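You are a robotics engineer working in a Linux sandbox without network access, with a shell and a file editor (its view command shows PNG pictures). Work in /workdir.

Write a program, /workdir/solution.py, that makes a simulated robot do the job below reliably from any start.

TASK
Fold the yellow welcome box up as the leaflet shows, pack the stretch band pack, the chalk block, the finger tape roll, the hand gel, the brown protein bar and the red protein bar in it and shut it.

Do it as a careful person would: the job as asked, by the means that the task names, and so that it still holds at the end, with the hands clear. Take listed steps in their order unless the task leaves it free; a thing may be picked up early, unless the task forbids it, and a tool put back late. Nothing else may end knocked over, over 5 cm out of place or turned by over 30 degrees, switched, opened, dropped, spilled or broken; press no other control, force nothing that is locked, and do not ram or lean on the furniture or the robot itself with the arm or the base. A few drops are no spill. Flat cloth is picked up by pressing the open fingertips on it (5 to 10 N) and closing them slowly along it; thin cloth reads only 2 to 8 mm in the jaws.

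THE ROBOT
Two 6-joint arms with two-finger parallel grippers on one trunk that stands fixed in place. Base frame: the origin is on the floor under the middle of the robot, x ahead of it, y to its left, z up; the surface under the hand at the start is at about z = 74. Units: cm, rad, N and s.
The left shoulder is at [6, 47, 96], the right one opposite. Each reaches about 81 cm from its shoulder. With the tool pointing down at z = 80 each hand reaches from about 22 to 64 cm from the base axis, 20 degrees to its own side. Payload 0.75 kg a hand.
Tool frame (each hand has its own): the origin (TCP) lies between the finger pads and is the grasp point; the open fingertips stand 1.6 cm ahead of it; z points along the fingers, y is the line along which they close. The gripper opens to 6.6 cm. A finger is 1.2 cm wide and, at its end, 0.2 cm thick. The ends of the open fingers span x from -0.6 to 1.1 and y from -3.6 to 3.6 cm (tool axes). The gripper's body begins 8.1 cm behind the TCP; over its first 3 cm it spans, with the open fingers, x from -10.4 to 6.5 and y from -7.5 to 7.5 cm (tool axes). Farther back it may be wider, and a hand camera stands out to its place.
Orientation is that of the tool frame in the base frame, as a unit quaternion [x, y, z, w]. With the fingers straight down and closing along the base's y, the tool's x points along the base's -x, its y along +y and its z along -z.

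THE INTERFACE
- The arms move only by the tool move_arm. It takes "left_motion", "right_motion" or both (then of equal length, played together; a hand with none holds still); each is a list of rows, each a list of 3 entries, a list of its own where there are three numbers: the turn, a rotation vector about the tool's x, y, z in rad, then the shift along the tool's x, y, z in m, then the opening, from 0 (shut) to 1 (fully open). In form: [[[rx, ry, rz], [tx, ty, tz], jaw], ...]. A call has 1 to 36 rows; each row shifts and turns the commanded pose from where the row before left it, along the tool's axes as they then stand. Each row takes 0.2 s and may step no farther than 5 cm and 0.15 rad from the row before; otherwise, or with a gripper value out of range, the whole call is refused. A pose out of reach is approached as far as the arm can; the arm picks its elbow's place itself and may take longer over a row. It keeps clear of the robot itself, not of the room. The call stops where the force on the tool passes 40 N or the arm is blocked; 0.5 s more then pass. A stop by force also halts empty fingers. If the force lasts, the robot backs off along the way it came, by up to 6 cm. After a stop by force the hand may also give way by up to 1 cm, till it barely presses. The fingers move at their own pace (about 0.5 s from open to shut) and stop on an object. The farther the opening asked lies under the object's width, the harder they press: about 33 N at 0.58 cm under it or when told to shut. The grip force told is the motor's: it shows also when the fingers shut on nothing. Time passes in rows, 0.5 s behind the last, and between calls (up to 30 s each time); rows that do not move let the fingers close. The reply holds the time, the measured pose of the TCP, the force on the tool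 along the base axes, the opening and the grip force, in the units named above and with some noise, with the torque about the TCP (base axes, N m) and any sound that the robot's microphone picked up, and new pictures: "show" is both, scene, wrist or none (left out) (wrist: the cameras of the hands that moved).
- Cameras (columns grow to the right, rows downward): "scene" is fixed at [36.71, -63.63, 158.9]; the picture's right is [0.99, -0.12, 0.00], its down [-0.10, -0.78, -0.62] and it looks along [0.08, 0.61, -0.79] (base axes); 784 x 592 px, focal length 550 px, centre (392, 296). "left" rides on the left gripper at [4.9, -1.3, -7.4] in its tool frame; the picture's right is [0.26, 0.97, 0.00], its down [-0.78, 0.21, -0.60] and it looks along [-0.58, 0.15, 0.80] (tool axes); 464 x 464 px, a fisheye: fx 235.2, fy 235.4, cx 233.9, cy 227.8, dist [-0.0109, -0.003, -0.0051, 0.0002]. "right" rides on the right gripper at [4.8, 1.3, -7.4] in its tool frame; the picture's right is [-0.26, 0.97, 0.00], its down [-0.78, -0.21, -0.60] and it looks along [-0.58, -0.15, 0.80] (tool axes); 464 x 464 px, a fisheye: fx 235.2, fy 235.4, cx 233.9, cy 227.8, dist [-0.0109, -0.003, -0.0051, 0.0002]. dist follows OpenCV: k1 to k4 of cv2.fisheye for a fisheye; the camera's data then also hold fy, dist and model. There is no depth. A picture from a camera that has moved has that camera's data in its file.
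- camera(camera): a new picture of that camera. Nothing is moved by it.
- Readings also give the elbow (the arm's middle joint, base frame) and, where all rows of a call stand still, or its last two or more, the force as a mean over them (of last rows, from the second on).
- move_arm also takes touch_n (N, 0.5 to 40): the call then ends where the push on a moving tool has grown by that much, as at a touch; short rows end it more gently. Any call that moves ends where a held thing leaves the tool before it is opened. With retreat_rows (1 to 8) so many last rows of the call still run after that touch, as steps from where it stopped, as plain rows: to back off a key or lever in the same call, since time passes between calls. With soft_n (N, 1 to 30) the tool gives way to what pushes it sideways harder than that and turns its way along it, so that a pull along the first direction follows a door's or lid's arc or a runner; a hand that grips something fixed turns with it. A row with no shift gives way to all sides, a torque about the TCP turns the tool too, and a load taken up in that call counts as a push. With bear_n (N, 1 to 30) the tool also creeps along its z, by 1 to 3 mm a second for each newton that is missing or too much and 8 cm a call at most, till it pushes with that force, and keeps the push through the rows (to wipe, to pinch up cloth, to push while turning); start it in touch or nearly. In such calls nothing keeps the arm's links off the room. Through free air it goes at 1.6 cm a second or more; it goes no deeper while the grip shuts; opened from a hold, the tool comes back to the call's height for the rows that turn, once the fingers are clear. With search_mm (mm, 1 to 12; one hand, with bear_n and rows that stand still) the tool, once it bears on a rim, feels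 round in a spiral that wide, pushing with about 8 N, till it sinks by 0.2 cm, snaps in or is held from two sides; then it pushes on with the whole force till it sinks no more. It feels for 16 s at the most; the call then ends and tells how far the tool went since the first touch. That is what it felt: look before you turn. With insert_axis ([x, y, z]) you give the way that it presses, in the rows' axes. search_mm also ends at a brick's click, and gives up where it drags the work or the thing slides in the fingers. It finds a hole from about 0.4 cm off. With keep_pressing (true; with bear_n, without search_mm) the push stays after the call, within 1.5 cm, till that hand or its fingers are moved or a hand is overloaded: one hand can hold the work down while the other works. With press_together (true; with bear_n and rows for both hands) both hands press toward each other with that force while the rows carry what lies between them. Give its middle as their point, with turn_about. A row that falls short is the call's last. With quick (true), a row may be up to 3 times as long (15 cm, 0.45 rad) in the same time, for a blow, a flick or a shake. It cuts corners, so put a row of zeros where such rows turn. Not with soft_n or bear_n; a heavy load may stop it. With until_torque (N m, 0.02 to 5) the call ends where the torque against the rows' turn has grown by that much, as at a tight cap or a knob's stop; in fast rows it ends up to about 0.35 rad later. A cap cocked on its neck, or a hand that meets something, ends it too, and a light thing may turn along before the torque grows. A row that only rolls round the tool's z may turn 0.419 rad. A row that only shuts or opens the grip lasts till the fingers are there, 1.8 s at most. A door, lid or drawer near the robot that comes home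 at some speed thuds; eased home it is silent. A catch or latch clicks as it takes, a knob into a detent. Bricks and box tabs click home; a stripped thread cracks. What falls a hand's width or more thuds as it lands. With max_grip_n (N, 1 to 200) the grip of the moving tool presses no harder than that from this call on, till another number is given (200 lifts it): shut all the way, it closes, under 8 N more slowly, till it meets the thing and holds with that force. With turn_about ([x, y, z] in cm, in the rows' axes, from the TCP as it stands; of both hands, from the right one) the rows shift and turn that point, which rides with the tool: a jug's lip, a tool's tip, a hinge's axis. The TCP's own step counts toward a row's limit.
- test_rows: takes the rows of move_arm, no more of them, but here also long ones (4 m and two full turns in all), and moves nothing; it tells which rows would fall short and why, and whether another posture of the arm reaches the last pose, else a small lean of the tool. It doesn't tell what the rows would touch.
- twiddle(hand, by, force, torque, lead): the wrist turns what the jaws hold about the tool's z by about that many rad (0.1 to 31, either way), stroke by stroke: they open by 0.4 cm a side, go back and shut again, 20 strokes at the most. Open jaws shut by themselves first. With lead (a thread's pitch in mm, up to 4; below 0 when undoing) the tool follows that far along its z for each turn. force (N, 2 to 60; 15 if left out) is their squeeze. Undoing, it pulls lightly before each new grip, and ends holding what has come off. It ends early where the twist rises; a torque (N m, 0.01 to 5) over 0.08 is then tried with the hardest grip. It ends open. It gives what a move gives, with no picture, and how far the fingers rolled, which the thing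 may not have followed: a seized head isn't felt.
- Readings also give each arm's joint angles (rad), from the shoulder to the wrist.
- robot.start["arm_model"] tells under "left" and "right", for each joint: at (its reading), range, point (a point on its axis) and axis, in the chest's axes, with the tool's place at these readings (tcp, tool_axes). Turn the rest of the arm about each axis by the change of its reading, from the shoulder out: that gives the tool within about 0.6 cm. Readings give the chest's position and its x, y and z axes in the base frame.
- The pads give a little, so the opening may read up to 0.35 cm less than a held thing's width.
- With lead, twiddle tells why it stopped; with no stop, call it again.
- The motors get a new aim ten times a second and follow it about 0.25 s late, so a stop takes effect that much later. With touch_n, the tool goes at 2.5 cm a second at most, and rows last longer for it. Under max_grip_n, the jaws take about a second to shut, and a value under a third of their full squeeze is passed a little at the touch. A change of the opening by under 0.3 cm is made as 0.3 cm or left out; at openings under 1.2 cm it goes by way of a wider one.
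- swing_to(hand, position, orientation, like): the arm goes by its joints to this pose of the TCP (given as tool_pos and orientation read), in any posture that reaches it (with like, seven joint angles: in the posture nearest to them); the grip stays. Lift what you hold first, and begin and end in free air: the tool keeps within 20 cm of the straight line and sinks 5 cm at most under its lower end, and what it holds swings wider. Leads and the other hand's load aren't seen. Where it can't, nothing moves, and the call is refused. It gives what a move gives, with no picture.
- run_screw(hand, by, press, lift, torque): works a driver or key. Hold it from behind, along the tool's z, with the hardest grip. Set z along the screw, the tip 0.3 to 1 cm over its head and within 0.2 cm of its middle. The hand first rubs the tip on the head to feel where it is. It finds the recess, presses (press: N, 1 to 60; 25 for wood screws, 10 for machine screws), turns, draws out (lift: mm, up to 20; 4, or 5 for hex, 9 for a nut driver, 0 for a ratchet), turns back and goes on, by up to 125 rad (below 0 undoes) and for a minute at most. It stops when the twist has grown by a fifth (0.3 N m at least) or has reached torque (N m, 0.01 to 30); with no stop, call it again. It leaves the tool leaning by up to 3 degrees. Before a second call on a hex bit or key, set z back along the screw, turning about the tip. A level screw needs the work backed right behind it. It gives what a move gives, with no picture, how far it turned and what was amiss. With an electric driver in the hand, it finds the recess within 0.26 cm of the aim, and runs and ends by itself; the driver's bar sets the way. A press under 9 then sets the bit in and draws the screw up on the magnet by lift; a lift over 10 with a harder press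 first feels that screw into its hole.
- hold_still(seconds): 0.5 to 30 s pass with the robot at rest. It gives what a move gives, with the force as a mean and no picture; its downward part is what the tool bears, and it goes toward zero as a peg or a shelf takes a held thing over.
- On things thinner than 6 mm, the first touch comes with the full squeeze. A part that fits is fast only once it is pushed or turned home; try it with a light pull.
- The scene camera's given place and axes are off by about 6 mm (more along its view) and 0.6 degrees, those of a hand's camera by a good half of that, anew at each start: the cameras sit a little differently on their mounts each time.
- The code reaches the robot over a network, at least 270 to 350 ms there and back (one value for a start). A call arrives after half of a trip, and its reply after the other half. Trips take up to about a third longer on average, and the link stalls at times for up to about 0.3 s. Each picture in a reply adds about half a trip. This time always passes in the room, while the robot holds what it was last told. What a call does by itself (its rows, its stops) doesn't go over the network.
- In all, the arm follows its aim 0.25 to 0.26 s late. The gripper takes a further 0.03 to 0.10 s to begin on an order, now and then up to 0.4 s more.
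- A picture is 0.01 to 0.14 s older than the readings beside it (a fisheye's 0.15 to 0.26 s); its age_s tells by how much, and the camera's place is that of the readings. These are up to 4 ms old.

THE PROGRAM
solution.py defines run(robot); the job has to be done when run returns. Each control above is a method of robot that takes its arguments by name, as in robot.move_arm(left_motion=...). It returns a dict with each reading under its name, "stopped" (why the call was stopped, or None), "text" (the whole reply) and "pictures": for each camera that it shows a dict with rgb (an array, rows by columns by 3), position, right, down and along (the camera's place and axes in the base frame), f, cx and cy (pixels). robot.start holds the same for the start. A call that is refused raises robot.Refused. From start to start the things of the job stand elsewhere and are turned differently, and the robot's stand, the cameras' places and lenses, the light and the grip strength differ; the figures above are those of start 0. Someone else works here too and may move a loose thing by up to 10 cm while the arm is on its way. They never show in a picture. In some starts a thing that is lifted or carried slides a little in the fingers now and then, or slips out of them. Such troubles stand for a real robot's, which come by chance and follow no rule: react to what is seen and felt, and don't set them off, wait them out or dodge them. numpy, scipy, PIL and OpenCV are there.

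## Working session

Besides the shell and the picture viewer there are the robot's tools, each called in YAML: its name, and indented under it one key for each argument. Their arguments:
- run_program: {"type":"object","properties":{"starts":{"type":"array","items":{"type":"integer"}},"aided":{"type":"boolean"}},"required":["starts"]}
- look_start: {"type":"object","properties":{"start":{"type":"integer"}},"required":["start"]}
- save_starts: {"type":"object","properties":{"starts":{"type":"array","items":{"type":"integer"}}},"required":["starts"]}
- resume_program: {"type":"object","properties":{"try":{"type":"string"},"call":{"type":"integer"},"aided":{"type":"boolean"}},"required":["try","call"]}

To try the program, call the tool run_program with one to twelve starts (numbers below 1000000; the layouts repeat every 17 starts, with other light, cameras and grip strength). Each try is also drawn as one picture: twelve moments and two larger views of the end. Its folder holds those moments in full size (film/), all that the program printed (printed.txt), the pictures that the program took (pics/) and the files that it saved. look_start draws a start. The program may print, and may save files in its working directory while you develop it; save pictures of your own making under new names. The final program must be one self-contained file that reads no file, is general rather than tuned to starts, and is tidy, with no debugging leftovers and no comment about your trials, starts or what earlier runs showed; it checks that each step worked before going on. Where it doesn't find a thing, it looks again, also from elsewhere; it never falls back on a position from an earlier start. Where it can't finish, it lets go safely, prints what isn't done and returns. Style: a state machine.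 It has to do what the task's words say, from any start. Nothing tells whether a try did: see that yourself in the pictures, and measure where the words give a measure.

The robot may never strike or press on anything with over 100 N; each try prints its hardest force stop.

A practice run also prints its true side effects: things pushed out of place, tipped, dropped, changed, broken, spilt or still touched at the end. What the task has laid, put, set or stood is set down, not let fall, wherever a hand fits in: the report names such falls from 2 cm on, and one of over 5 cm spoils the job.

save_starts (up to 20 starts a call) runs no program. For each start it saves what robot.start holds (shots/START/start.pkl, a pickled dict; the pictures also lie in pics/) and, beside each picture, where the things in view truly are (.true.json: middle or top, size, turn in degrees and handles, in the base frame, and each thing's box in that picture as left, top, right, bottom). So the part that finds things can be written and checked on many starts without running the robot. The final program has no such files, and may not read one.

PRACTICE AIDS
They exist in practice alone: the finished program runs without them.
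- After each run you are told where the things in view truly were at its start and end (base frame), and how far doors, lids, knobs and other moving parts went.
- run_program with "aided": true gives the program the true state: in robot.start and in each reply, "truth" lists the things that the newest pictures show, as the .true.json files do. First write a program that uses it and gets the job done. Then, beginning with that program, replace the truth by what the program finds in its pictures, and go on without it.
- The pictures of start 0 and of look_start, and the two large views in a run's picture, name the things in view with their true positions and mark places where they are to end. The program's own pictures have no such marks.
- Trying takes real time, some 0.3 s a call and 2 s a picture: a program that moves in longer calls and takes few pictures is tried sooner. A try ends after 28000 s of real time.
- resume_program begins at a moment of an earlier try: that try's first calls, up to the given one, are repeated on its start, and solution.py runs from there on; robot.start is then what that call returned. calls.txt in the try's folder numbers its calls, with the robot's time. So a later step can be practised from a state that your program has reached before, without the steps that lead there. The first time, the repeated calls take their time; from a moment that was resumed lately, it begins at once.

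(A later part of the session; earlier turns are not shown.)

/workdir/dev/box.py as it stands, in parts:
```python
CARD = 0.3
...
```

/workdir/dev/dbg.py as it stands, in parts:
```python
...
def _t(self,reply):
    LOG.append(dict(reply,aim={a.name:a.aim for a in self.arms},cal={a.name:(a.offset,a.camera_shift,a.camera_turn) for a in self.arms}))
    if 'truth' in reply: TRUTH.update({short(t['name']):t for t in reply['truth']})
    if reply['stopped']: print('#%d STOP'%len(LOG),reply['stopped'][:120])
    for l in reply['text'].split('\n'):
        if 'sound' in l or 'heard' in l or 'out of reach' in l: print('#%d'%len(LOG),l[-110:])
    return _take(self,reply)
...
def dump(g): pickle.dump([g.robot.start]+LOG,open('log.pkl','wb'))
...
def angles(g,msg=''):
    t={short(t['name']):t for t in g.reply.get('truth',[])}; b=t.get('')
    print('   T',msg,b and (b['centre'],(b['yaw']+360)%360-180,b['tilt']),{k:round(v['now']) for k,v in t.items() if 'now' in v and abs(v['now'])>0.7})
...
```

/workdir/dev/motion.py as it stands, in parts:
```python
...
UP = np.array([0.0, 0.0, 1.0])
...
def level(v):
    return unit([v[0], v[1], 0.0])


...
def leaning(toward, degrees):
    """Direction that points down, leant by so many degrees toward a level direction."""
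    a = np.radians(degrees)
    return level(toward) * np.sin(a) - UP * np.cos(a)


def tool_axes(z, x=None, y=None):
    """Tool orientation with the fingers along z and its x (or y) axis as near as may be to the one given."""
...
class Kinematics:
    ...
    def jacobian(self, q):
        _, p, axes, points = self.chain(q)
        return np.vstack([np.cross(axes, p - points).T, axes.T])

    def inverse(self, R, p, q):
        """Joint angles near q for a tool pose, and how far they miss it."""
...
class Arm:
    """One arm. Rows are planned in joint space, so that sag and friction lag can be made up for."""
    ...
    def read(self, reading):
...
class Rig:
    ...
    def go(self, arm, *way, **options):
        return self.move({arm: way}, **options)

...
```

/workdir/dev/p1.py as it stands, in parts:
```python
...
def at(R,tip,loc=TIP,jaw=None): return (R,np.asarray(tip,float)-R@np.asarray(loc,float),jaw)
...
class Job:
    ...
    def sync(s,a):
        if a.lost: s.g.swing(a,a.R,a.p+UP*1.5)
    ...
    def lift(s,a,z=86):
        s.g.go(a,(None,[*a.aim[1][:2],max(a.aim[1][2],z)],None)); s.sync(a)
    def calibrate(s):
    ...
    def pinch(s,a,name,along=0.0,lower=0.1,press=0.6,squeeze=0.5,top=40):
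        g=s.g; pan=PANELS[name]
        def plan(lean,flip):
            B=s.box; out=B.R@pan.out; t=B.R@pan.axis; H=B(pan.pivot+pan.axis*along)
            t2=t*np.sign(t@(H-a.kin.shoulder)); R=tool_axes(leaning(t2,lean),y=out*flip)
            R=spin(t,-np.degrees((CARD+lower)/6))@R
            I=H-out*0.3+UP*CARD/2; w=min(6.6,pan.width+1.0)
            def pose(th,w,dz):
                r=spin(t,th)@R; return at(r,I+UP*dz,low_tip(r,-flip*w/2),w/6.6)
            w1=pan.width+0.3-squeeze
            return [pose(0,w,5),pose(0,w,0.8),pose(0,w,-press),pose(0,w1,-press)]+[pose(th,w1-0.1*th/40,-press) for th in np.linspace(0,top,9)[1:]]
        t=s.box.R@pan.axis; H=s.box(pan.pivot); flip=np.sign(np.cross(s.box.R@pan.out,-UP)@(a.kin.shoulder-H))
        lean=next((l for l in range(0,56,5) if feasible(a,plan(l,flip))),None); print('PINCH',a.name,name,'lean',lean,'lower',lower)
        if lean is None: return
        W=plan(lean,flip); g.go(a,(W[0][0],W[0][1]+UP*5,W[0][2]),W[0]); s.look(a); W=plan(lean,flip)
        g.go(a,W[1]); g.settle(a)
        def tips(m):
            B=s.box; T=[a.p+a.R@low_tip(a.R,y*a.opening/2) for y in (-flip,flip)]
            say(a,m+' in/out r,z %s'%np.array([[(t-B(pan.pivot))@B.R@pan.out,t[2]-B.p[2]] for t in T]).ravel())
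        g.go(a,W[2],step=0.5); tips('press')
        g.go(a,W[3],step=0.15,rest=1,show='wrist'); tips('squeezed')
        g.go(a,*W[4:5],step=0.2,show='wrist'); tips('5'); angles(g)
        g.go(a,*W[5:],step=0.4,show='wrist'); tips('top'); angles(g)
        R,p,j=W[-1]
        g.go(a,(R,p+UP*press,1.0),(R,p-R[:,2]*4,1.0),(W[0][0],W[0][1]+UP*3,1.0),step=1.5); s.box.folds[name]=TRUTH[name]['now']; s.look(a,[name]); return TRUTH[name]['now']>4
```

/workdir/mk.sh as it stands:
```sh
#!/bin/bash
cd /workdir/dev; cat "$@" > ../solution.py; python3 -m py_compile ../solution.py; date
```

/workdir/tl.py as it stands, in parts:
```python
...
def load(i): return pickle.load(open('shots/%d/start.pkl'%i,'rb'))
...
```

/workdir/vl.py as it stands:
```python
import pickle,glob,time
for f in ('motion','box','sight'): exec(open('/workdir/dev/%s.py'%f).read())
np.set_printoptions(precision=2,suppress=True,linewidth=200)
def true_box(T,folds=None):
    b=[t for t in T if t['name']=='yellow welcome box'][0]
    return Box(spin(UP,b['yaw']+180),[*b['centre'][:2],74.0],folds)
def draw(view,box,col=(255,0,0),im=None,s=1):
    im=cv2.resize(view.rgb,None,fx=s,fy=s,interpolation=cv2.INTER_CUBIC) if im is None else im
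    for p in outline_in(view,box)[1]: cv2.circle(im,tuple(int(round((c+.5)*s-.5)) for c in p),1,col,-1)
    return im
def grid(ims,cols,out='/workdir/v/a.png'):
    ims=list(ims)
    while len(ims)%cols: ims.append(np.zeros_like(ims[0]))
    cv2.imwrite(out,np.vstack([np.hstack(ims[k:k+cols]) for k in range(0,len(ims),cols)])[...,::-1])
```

View /workdir/v/a.png

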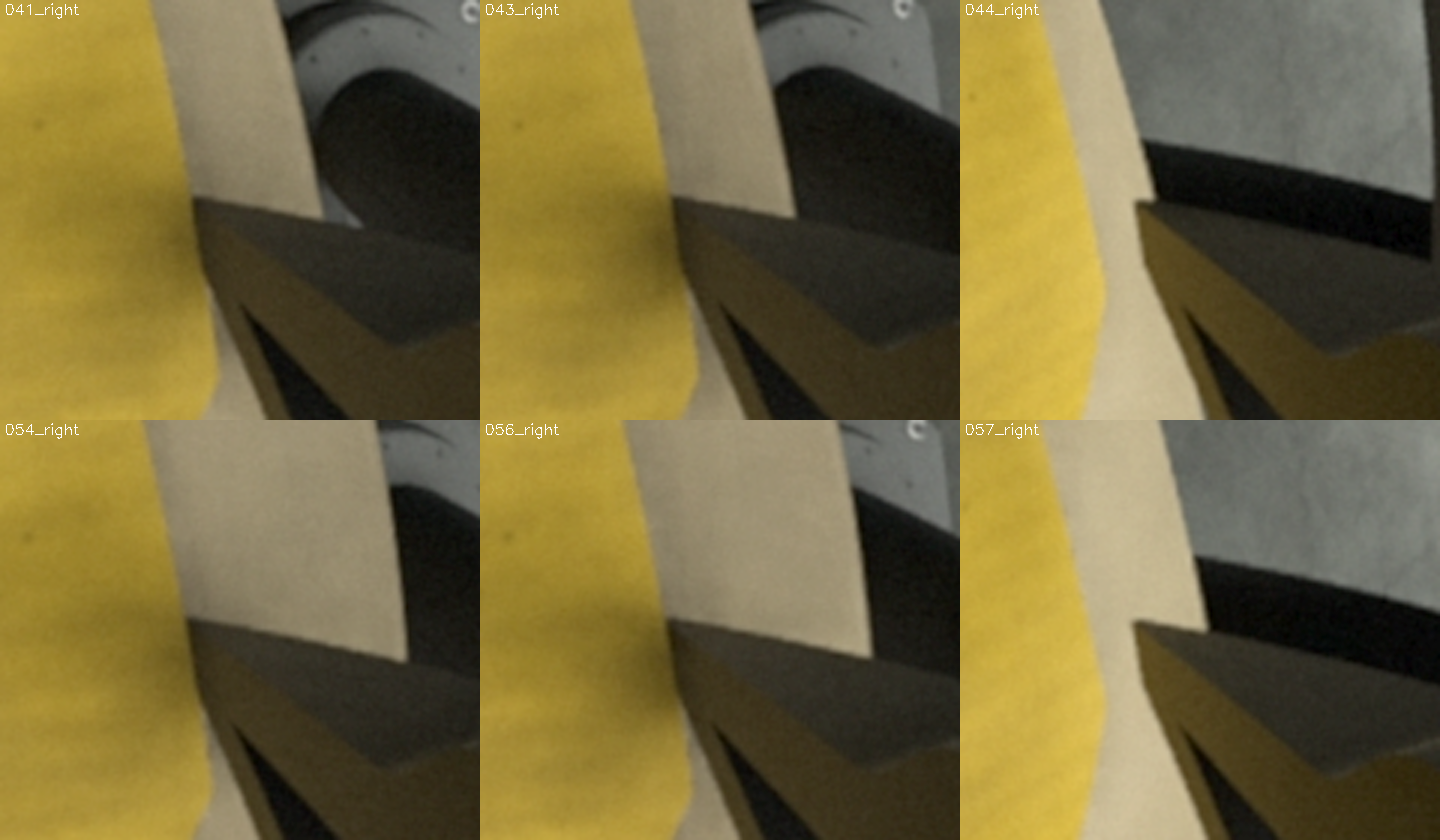

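```bash
cd /workdir && python3 - <<'E'
s=open('dev/p1.py').read()
s=s.replace("I=H-out*0.3+UP*CARD/2; w=min(6.6,pan.width+1.0)","I=H-out*inset+UP*CARD/2; w=min(6.6,pan.width+inset+0.7)").replace("w1=pan.width+0.3-squeeze","w1=pan.width+inset-squeeze").replace("w1-0.1*th/40","w1").replace("top=40)","top=40,inset=0.3)")
s=s.replace("""        g.go(a,*W[4:5],step=0.2,show='wrist'); tips('5'); angles(g)
        g.go(a,*W[5:],step=0.4,show='wrist'); tips('top'); angles(g)
""","""        for w in W[4:]:
            g.go(a,w,step=0.2,show='wrist'); tips('%.0f G %.1f'%(TRUTH[name]['now'],g.reply[a.name+'_gripper_force']))
            if TRUTH[name]['now']<2: break
""").replace("R,p,j=W[-1]","R,p=a.aim")
open('dev/p1.py','w').write(s)
E
cat > dev/e4.py <<'E'
def run(robot):
    j=Job(robot); g=j.g; L,R=g.arms
    try:
        j.calibrate()
        for sq,ins in ((0.6,0.9),(0.3,0.5)):
            if j.pinch(R,'near wing',0,lower=-0.12,squeeze=sq,press=0.5,inset=ins,top=32): break
    finally: dump(g)
E
./mk.sh motion.py box.py sight.py dbg.py p1.py e4.py
```

```text
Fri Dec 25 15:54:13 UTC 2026
```

run_program:
  starts: [0]
  aided: true

```text
start 0: the program ran to its end; ended at 83 s after 41 calls; force stops 0; side effects: none; picture: runs/014_start0/film.png
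truly, at the start (base frame, cm): yellow welcome box middle [43.5, -4.7, 74.1], turned 175.0 degrees; stretch band pack middle [49.8, 33.3, 75.0], turned 0.0 degrees; yellow welcome box inside top [43.4, -4.9, 74.3], turned 175.0 degrees; chalk block middle [46.4, 23.7, 75.1], turned -64.0 degrees; finger tape roll middle [63.5, 34.5, 75.2], turned -74.0 degrees; hand gel middle [57.1, 26.1, 75.0], turned -20.0 degrees; brown protein bar middle [32.9, 22.7, 74.9], turned -3.0 degrees; red protein bar middle [36.6, 33.2, 74.9], turned -24.0 degrees; yellow welcome box right side middle [30.1, -3.5, 74.1], turned to 0.0 degrees (shut 90.0, open 0.0); yellow welcome box right front ear middle [31.2, 7.7, 74.1], turned to -0.0 degrees (shut 90.0, open 0.0); yellow welcome box right back ear middle [29.1, -14.7, 74.1], turned to 0.0 degrees (shut 90.0, open 0.0); yellow welcome box front wall middle [44.6, 6.6, 74.1], turned to -0.0 degrees (shut 90.0, open 0.0); yellow welcome box wall top middle [44.8, 9.7, 74.1], turned to -0.0 degrees (shut 90.0, open 0.0); small yellow plate middle [56.5, 40.5, 78.6], turned 0.0 degrees; medium green plate middle [56.5, 44.9, 79.6], turned 0.0 degrees; yellow welcome box inner wall middle [45.1, 12.7, 74.1], turned to -0.0 degrees (shut 90.0, open 0.0)
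truly, at the end (base frame, cm): yellow welcome box middle [44.3, -4.3, 74.2], turned 175.0 degrees; stretch band pack middle [49.8, 33.3, 75.0], turned 0.0 degrees; yellow welcome box inside top [44.2, -4.5, 74.3], turned 175.0 degrees; chalk block middle [46.4, 23.7, 75.1], turned -64.0 degrees; finger tape roll middle [63.5, 34.5, 75.2], turned -74.0 degrees; hand gel middle [57.1, 26.1, 75.0], turned -20.0 degrees; brown protein bar middle [32.9, 22.7, 74.9], turned -3.0 degrees; red protein bar middle [36.6, 33.2, 74.9], turned -24.0 degrees; yellow welcome box right lid wing middle [30.2, -25.9, 74.6], turned to 11.2 degrees (shut 90.0, open 0.0); yellow welcome box right back ear middle [30.0, -14.5, 74.2], turned to 0.0 degrees (shut 90.0, open 0.0); yellow welcome box lid middle [42.5, -26.6, 74.1], turned to 0.0 degrees (shut 90.0, open 0.0); yellow welcome box lid flap middle [41.6, -37.0, 74.2], turned to 0.2 degrees (shut 90.0, open 0.0); yellow welcome box back wall middle [43.3, -15.7, 74.2], turned to -0.0 degrees (shut 90.0, open 0.0); yellow welcome box right side middle [30.9, -3.3, 74.2], turned to 0.1 degrees (shut 90.0, open 0.0); yellow welcome box inner wall middle [45.7, 13.2, 74.2], turned to -0.0 degrees (shut 90.0, open 0.0); yellow welcome box right front ear middle [31.8, 8.0, 74.2], turned to 0.1 degrees (shut 90.0, open 0.0)
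truly, parts that move: yellow welcome box right side turns from 90 (shut) to 0 (open) degrees: 0 at the start, 0 to 0.1 on the way, 0.1 at the end; yellow welcome box right front ear turns from 90 (shut) to 0 (open) degrees: -0 at the start, -0 to 0.1 on the way, 0.1 at the end; yellow welcome box right back ear turns from 90 (shut) to 0 (open) degrees: 0 at the start, 0 to 0 on the way, 0 at the end; yellow welcome box front wall turns from 90 (shut) to 0 (open) degrees: -0 at the start, -0 to -0 on the way, -0 at the end; yellow welcome box wall top turns from 90 (shut) to 0 (open) degrees: -0 at the start, -0 to -0 on the way, -0 at the end; yellow welcome box inner wall turns from 90 (shut) to 0 (open) degrees: -0 at the start, -0 to -0 on the way, -0 at the end; yellow welcome box right lid wing turns from 90 (shut) to 0 (open) degrees: 0 at the start, 0 to 32.3 on the way, 11.2 at the end; yellow welcome box lid turns from 90 (shut) to 0 (open) degrees: 0 at the start, 0 to 0.1 on the way, 0 at the end
left [ 0.9  -0.03  0.12 -1.77 -0.72 -1.02] [0.07 0.11 0.04]
right [-0.67 -0.05  0.25  0.67  1.11 -3.24] [-0.03 -0.11  0.04]
8 box [43.28 -4.82 74.  ] -5.915999695913443
PINCH right near wing lean 0 lower -0.12
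   V [43.26 -4.84 74.  ] -5.9 q 0.98 {} sd [0.07 0.07]
   T  ([43.5, -4.7, 74.1], -5.0, 0) {}
#31 r press in/out r,z [-1.23  0.23  5.02 -0.02] d [0.33 0.03 0.44] F [-7. -6. 18.] op 6.26 
#32 r squeezed in/out r,z [-1.21  0.2   4.11  0.03] d [0.15 0.28 0.43] F [-9. -5. 20.] op 5.33 
#33 r 6 G 12.4 in/out r,z [-1.25  0.23  4.04  0.41] d [0.21 0.28 0.47] F [-7. -5. 16.] op 5.3 
#34 r 10 G 11.9 in/out r,z [-1.28  0.23  3.99  0.77] d [0.23 0.29 0.47] F [-8. -5. 14.] op 5.29 
#35 r 15 G 11.5 in/out r,z [-1.27  0.23  3.92  1.13] d [0.23 0.25 0.49] F [-8. -4. 14.] op 5.27 
#36 r 20 G 9.6 in/out r,z [-1.28  0.22  3.79  1.47] d [0.26 0.25 0.48] F [-8. -5. 15.] op 5.23 
#37 r 24 G 5.9 in/out r,z [-1.19  0.21  3.67  1.77] d [0.23 0.25 0.46] F [-7. -4. 11.] op 5.11 
#38 r 28 G 4.6 in/out r,z [-1.19  0.23  3.51  2.13] d [0.25 0.22 0.49] F [-7. -3. 14.] op 5.08 
#39 r 32 G 3.4 in/out r,z [-1.19  0.23  3.35  2.43] d [0.26 0.23 0.48] F [-6. -3. 14.] op 5.05 
#40 r 11 G 0.0 in/out r,z [-1.19  0.23  3.01  2.64] d [0.34 0.2  0.44] F [-5. -3. 12.] op 4.84 
   V [44.08 -4.44 74.01] -5.0 q 0.98 {'near wing': 6} sd [0.06 0.06]
   T  ([44.3, -4.3, 74.2], -5.0, 0) {'near wing': 11}
```

```bash
cd /workdir && cat > an10.py <<'E'
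from vl import *
for run in ('004_start0','004_start3'):
    s,D=pickle.load(open('runs/%s/data.pkl'%run,'rb'))
    for hand in ('right','left'):
        a=Arm(hand,s); X=[];Y=[];Ld=[]
        for h,c,r in D:
            if h!=hand: continue
            a.read(r); qc=a.kin.inverse(c[0],c[1],a.q_now)[0]; J=a.kin.jacobian(a.q_now)
            tau=J[:3].T@a.force/100+J[3:].T@np.array(r[hand+'_torque']); X.append(qc-a.q_now); Y.append(tau); Ld.append(np.linalg.norm((a.p-a.kin.shoulder)[:2])/55)
        X=np.array(X);Y=np.array(Y);Ld=np.array(Ld); o=[]
        for j in range(6):
            A=np.c_[Y[:,j],Ld if j==1 else np.ones(len(X))]; k=np.linalg.lstsq(A,X[:,j],rcond=None)[0]
            o.append('K %.0f sag %.1f res %.1f tau %.2f'%(-1/k[0],k[1]*1000,(A@k-X[:,j]).std()*1000,np.abs(Y[:,j]).mean()))
        print(hand,' | '.join(o))
E
python3 an10.py
```

```text
right K 167 sag -0.3 res 4.9 tau 0.25 | K 183 sag 3.0 res 11.0 tau 0.69 | K 335 sag -2.2 res 5.3 tau 1.86 | K 243 sag -10.7 res 6.5 tau 0.11 | K 832 sag -0.8 res 5.2 tau 1.08 | K 13 sag 4.2 res 5.7 tau 0.05
left K 160 sag 0.7 res 5.1 tau 0.34 | K 133 sag -10.7 res 12.7 tau 0.76 | K 551 sag 9.7 res 10.8 tau 1.75 | K 110 sag 16.0 res 4.9 tau 0.11 | K 487 sag -9.1 res 7.0 tau 1.15 | K 13 sag -5.2 res 6.1 tau 0.07
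right K 336 sag 0.9 res 4.0 tau 0.35 | K 176 sag -2.8 res 12.9 tau 0.84 | K 284 sag -4.7 res 6.8 tau 1.67 | K 83 sag -13.8 res 6.9 tau 0.11 | K -21914 sag 1.8 res 4.8 tau 1.09 | K 26 sag 6.8 res 4.7 tau 0.06
left K 126 sag 0.7 res 4.7 tau 0.22 | K 234 sag -12.6 res 13.3 tau 0.86 | K 323 sag 7.1 res 6.6 tau 1.80 | K 144 sag 13.7 res 4.9 tau 0.11 | K 1720 sag -7.9 res 4.9 tau 1.15 | K 16 sag -7.3 res 5.4 tau 0.08
```

```bash
cd /workdir && sed -i 's/aim={a.name:a.aim for a in self.arms},/aim={a.name:a.aim for a in self.arms},cmd={a.name:a.command for a in self.arms},/' dev/dbg.py && cat > dev/e5.py <<'E'
def run(robot):
    j=Job(robot); g=j.g; L,R=g.arms
    try:
        j.sync(R); j.sync(L)
        for a,P,lean in ((R,[58,-33,74],10),(R,[35,-45,74],0),(L,[45,15.5,74],25)):
            P=np.array(P,float); d=level(P-a.kin.shoulder); t=np.cross(UP,d); Rr=tool_axes(leaning(d,lean),x=-d)
            g.go(a,at(Rr,P+UP*12,jaw=0),at(Rr,P+UP*1.5))
            for o in ([0,0,.6],[0,0,0],[0,0,-.4],[0,0,-.8],[0,0,-1.2],[0,.5,-1.2],[0,-.5,-1.2],[0,0,-1.2],[-.5,0,-1.2],[.2,0,-1.2],[-.4,0,-.8],[-.2,0,-.4],[0,0,1.5]):
                if not g.go(a,at(Rr,P+o[0]*d+o[1]*t+o[2]*UP),step=0.4,rest=2): break
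            j.lift(a)
    finally: dump(g)
E
./mk.sh motion.py box.py sight.py dbg.py p1.py e5.py
```

```text
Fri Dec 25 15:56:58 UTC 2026
```

run_program:
  starts: [0]
  aided: true

```text
start 0: the program ran to its end; ended at 72 s after 40 calls; force stops 1, the hardest at 40 N; side effects: none; picture: runs/015_start0/film.png
truly, at the start (base frame, cm): yellow welcome box middle [43.5, -4.7, 74.1], turned 175.0 degrees; stretch band pack middle [49.8, 33.3, 75.0], turned 0.0 degrees; yellow welcome box inside top [43.4, -4.9, 74.3], turned 175.0 degrees; chalk block middle [46.4, 23.7, 75.1], turned -64.0 degrees; finger tape roll middle [63.5, 34.5, 75.2], turned -74.0 degrees; hand gel middle [57.1, 26.1, 75.0], turned -20.0 degrees; brown protein bar middle [32.9, 22.7, 74.9], turned -3.0 degrees; red protein bar middle [36.6, 33.2, 74.9], turned -24.0 degrees; yellow welcome box right side middle [30.1, -3.5, 74.1], turned to 0.0 degrees (shut 90.0, open 0.0); yellow welcome box right front ear middle [31.2, 7.7, 74.1], turned to -0.0 degrees (shut 90.0, open 0.0); yellow welcome box right back ear middle [29.1, -14.7, 74.1], turned to 0.0 degrees (shut 90.0, open 0.0); yellow welcome box front wall middle [44.6, 6.6, 74.1], turned to -0.0 degrees (shut 90.0, open 0.0); yellow welcome box wall top middle [44.8, 9.7, 74.1], turned to -0.0 degrees (shut 90.0, open 0.0); small yellow plate middle [56.5, 40.5, 78.6], turned 0.0 degrees; medium green plate middle [56.5, 44.9, 79.6], turned 0.0 degrees; yellow welcome box inner wall middle [45.1, 12.7, 74.1], turned to -0.0 degrees (shut 90.0, open 0.0)
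truly, at the end (base frame, cm): yellow welcome box middle [43.8, -4.8, 74.2], turned 174.0 degrees; stretch band pack middle [49.8, 33.3, 75.0], turned 0.0 degrees; yellow welcome box inside top [43.8, -5.0, 74.3], turned 174.0 degrees; chalk block middle [46.4, 23.7, 75.1], turned -64.0 degrees; finger tape roll middle [63.5, 34.5, 75.2], turned -74.0 degrees; hand gel middle [57.1, 26.1, 75.0], turned -20.0 degrees; brown protein bar middle [32.9, 22.7, 74.9], turned -3.0 degrees; red protein bar middle [36.6, 33.2, 74.9], turned -24.0 degrees; yellow welcome box inner wall middle [45.6, 12.6, 74.2], turned to -0.0 degrees (shut 90.0, open 0.0); yellow welcome box wall top middle [45.3, 9.6, 74.2], turned to -0.0 degrees (shut 90.0, open 0.0); yellow welcome box front wall middle [45.0, 6.5, 74.2], turned to 0.0 degrees (shut 90.0, open 0.0); yellow welcome box lid flap middle [40.6, -37.5, 74.1], turned to 0.0 degrees (shut 90.0, open 0.0); yellow welcome box right front ear middle [31.6, 7.7, 74.2], turned to 0.0 degrees (shut 90.0, open 0.0); yellow welcome box left front ear middle [58.3, 5.0, 74.2], turned to 0.0 degrees (shut 90.0, open 0.0); yellow welcome box lid middle [41.6, -27.1, 74.1], turned to -0.0 degrees (shut 90.0, open 0.0); yellow welcome box right lid wing middle [29.3, -26.2, 74.2], turned to 0.0 degrees (shut 90.0, open 0.0)
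truly, parts that move: yellow welcome box right side turns from 90 (shut) to 0 (open) degrees: 0 at the start, 0 to 0 on the way, 0 at the end; yellow welcome box right front ear turns from 90 (shut) to 0 (open) degrees: -0 at the start, -0 to -0 on the way, 0 at the end; yellow welcome box right back ear turns from 90 (shut) to 0 (open) degrees: 0 at the start, 0 to 0 on the way, 0 at the end; yellow welcome box front wall turns from 90 (shut) to 0 (open) degrees: -0 at the start, -0 to -0 on the way, 0 at the end; yellow welcome box wall top turns from 90 (shut) to 0 (open) degrees: -0 at the start, -0 to -0 on the way, -0 at the end; yellow welcome box inner wall turns from 90 (shut) to 0 (open) degrees: -0 at the start, -0 to -0 on the way, -0 at the end; yellow welcome box left lid wing turns from 90 (shut) to 0 (open) degrees: 0 at the start, 0 to 0 on the way, 0 at the end; yellow welcome box left back ear turns from 90 (shut) to 0 (open) degrees: 0 at the start, 0 to 0 on the way, 0 at the end
#23 STOP stopped in row 3 (right hand): the force on the tool passed its limit at 40 N (the readings are from after the stop); th
```

```bash
cd /workdir && cat > an11.py <<'E'
from vl import *
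Lg=pickle.load(open('runs/015_start0/log.pkl','rb')); s=Lg[0]
for hand,rng in (('right',range(3,23)),('left',range(26,40))):
    a=Arm(hand,s); X=[];Y=[]
    for k in rng:
        r=Lg[k]; a.read(r); qc=a.kin.inverse(*r['cmd'][hand],a.q_now)[0]; J=a.kin.jacobian(a.q_now)
        tau=J[:3].T@a.force/100+J[3:].T@np.array(r[hand+'_torque']); X.append(qc-a.q_now); Y.append(tau)
        print(k,'aimz %.2f'%r['aim'][hand][1][2],'d',a.p-r['aim'][hand][1],'F',np.round(a.force),'e',np.round((qc-a.q_now)*1000),'tau',tau)
E
python3 an11.py
```

```text
3 aimz 77.15 d [ 0.1  -0.3   0.19] F [2. 1. 2.] e [ 1. -7. -0. -0. -7.  1.] tau [ 0.26 -1.48 -1.37  0.07 -0.49  0.02]
4 aimz 76.25 d [ 0.06 -0.29  0.08] F [1. 0. 2.] e [ 1. -8. -2. -0. -4.  1.] tau [ 0.01 -1.27 -0.96  0.01 -0.22  0.02]
5 aimz 75.65 d [-0.03 -0.35  0.11] F [-5. -1.  6.] e [ 2. -6. -5. -1. -8.  2.] tau [-0.04 -2.29  0.14 -0.04  0.89 -0.01]
6 aimz 75.25 d [-0.02 -0.35  0.5 ] F [-8. -2. 10.] e [  2.   2.  -6.  -1. -16.   2.] tau [ 0.08 -3.66  0.21  0.03  1.4   0.03]
7 aimz 74.85 d [-0.01 -0.35  0.88] F [-16.  -4.  17.] e [  2.   9.  -8.  -1. -23.   2.] tau [ 0.17 -5.79  1.28  0.02  2.78  0.01]
8 aimz 74.45 d [ 0.01 -0.33  1.25] F [-12.  -3.  22.] e [  2.  16. -10.  -1. -31.   2.] tau [-0.14 -8.58 -0.73 -0.04  2.6   0.01]
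9 aimz 74.45 d [ 0.15 -0.78  1.26] F [-12.  -6.  22.] e [ 19.  16. -11.   4. -29.   1.] tau [-1.46 -8.53 -0.62 -0.43  2.6  -0.04]
10 aimz 74.45 d [-0.11  0.16  1.26] F [-13.  -3.  23.] e [ -8.  16. -10.   1. -31.  -5.] tau [ 0.46 -8.64 -0.58  0.16  2.7   0.05]
11 aimz 74.45 d [ 0.02 -0.31  1.26] F [-13.  -4.  22.] e [ 11.  16. -11.  -0. -28.   2.] tau [-0.48 -8.4  -0.43 -0.15  2.66 -0.05]
12 aimz 74.45 d [ 0.47 -0.18  1.32] F [ 1. -1. 10.] e [ 11. -12.   5.  -0. -17.   2.] tau [-0.39 -4.85 -2.51 -0.09 -0.05  0.01]
13 aimz 74.45 d [-0.17 -0.38  1.27] F [-22.  -7.  22.] e [ 12.  21. -26.  -1. -26.   3.] tau [-0.72 -7.01  2.56 -0.26  4.12 -0.02]
14 aimz 74.85 d [ 0.38 -0.18  0.91] F [ 4. -0.  6.] e [ 10. -22.   9.   2. -20.  -2.] tau [-0.72 -3.59 -2.62 -0.21 -0.6  -0.  ]
15 aimz 75.25 d [ 0.14 -0.    0.58] F [-4. -2. -1.] e [  6. -23. -14.  -1.  -5.  -0.] tau [-0.14  1.22  1.82 -0.08  0.85 -0.03]
16 aimz 77.15 d [-0.19 -0.05 -0.22] F [-1. -0. -4.] e [  6. -35. -22.  -2.   4.   0.] tau [ 0.01  2.21  1.34 -0.02  0.23  0.01]
17 aimz 86.00 d [-0.1   0.01 -0.18] F [ 0. -0. -3.] e [  5. -34. -23.  -1.   7.  -1.] tau [-0.31  1.74  1.   -0.1   0.08  0.03]
18 aimz 77.10 d [-0.03 -0.14  0.15] F [2. 1. 3.] e [-1.  3. -8. -1.  2.  5.] tau [ 0.23 -1.33 -1.61  0.01 -0.51 -0.04]
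19 aimz 76.20 d [-0.13 -0.15  0.06] F [-1.  0.  2.] e [-1.  0. -9. -1.  2.  4.] tau [ 0.11 -0.45  0.17  0.06  0.23  0.02]
20 aimz 75.60 d [-0.24 -0.17 -0.05] F [-2.  0.  2.] e [-0. -4. -9. -1. -0.  5.] tau [ 0.1  -0.2   0.78 -0.04  0.51 -0.06]
21 aimz 75.20 d [-0.21 -0.18  0.31] F [-7. -1. 17.] e [  0.   8.  -9.  -1. -13.   5.] tau [-0.18 -3.55  1.09 -0.08  1.47 -0.01]
22 aimz 74.80 d [-0.2  -0.18  0.68] F [-13.  -2.  29.] e [  0.  21. -11.  -1. -25.   5.] tau [-0.34 -5.85  2.29 -0.16  2.69 -0.04]
26 aimz 77.13 d [ 0.07 -0.09  0.5 ] F [ 1. -1.  2.] e [  4.   1.   4.  12. -19.  -6.] tau [ 0.05 -1.29 -0.98  0.04 -0.29  0.04]
27 aimz 76.23 d [ 0.06 -0.15  0.31] F [-0.  1.  2.] e [ 4. -3. -4.  0. -6.  1.] tau [-0.16 -1.02 -0.34  0.    0.    0.02]
28 aimz 75.63 d [-0.02 -0.13  0.39] F [-5.  4.  7.] e [  3.  -0.  -8.   4. -13.  -3.] tau [ 0.02 -1.81  1.14  0.05  0.84  0.04]
29 aimz 75.23 d [ 0.27 -0.27  0.81] F [-6.  5.  9.] e [  4.   6. -10.  15.  -7. -15.] tau [-0.34 -2.83  0.73 -0.01  0.68  0.03]
30 aimz 74.83 d [ 0.46 -0.43  1.2 ] F [-7.  6. 13.] e [  4.  12.  -6.  14. -13. -15.] tau [-0.07 -4.46  0.35 -0.    0.72  0.01]
31 aimz 74.43 d [ 0.64 -0.55  1.58] F [-8.  7. 17.] e [  4.  19.  -6.  11.  -9. -11.] tau [-0.25 -6.17 -0.28  0.04  0.58  0.06]
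32 aimz 74.43 d [ 0.44 -1.01  1.56] F [-8.  2. 15.] e [-16.  17.  -6.   5.   1.  -8.] tau [ 1.59 -5.9  -1.09  0.21  0.12  0.06]
33 aimz 74.43 d [ 1.08 -0.24  1.56] F [-6.  7. 17.] e [15. 16. -5. 10.  0. -7.] tau [-1.04 -6.4  -0.72 -0.11  0.37  0.  ]
34 aimz 74.43 d [ 0.78 -0.66  1.56] F [-8.  4. 15.] e [-6. 15. -2.  6. -3. -1.] tau [ 0.69 -6.05 -0.84  0.09  0.16  0.02]
35 aimz 74.43 d [ 0.98 -0.79  1.61] F [ 6. -5.  4.] e [-5. -9. 14. -3.  6.  9.] tau [ 0.2  -3.43 -4.27  0.01 -1.71 -0.01]
36 aimz 74.43 d [ 0.73 -0.57  1.55] F [-9.  6. 17.] e [-5. 17. -5.  6.  0. -4.] tau [ 0.61 -6.51 -0.47  0.1   0.37  0.04]
37 aimz 74.83 d [ 0.77 -0.53  1.21] F [ 5. -6.  2.] e [ -4. -14.  11.   2.   1.  -2.] tau [ 0.65 -2.23 -3.41  0.08 -1.42  0.02]
38 aimz 75.23 d [ 0.55 -0.29  0.83] F [ 0. -0. -1.] e [ -3. -19.  -9.   3.   5.   1.] tau [ 0.09  0.31 -0.03 -0.01 -0.09 -0.02]
39 aimz 77.13 d [0.25 0.11 0.1 ] F [-0.  0. -4.] e [ -1. -31. -13.   8.   1.  -4.] tau [ 0.14  2.01  1.18 -0.06  0.31 -0.08]
```

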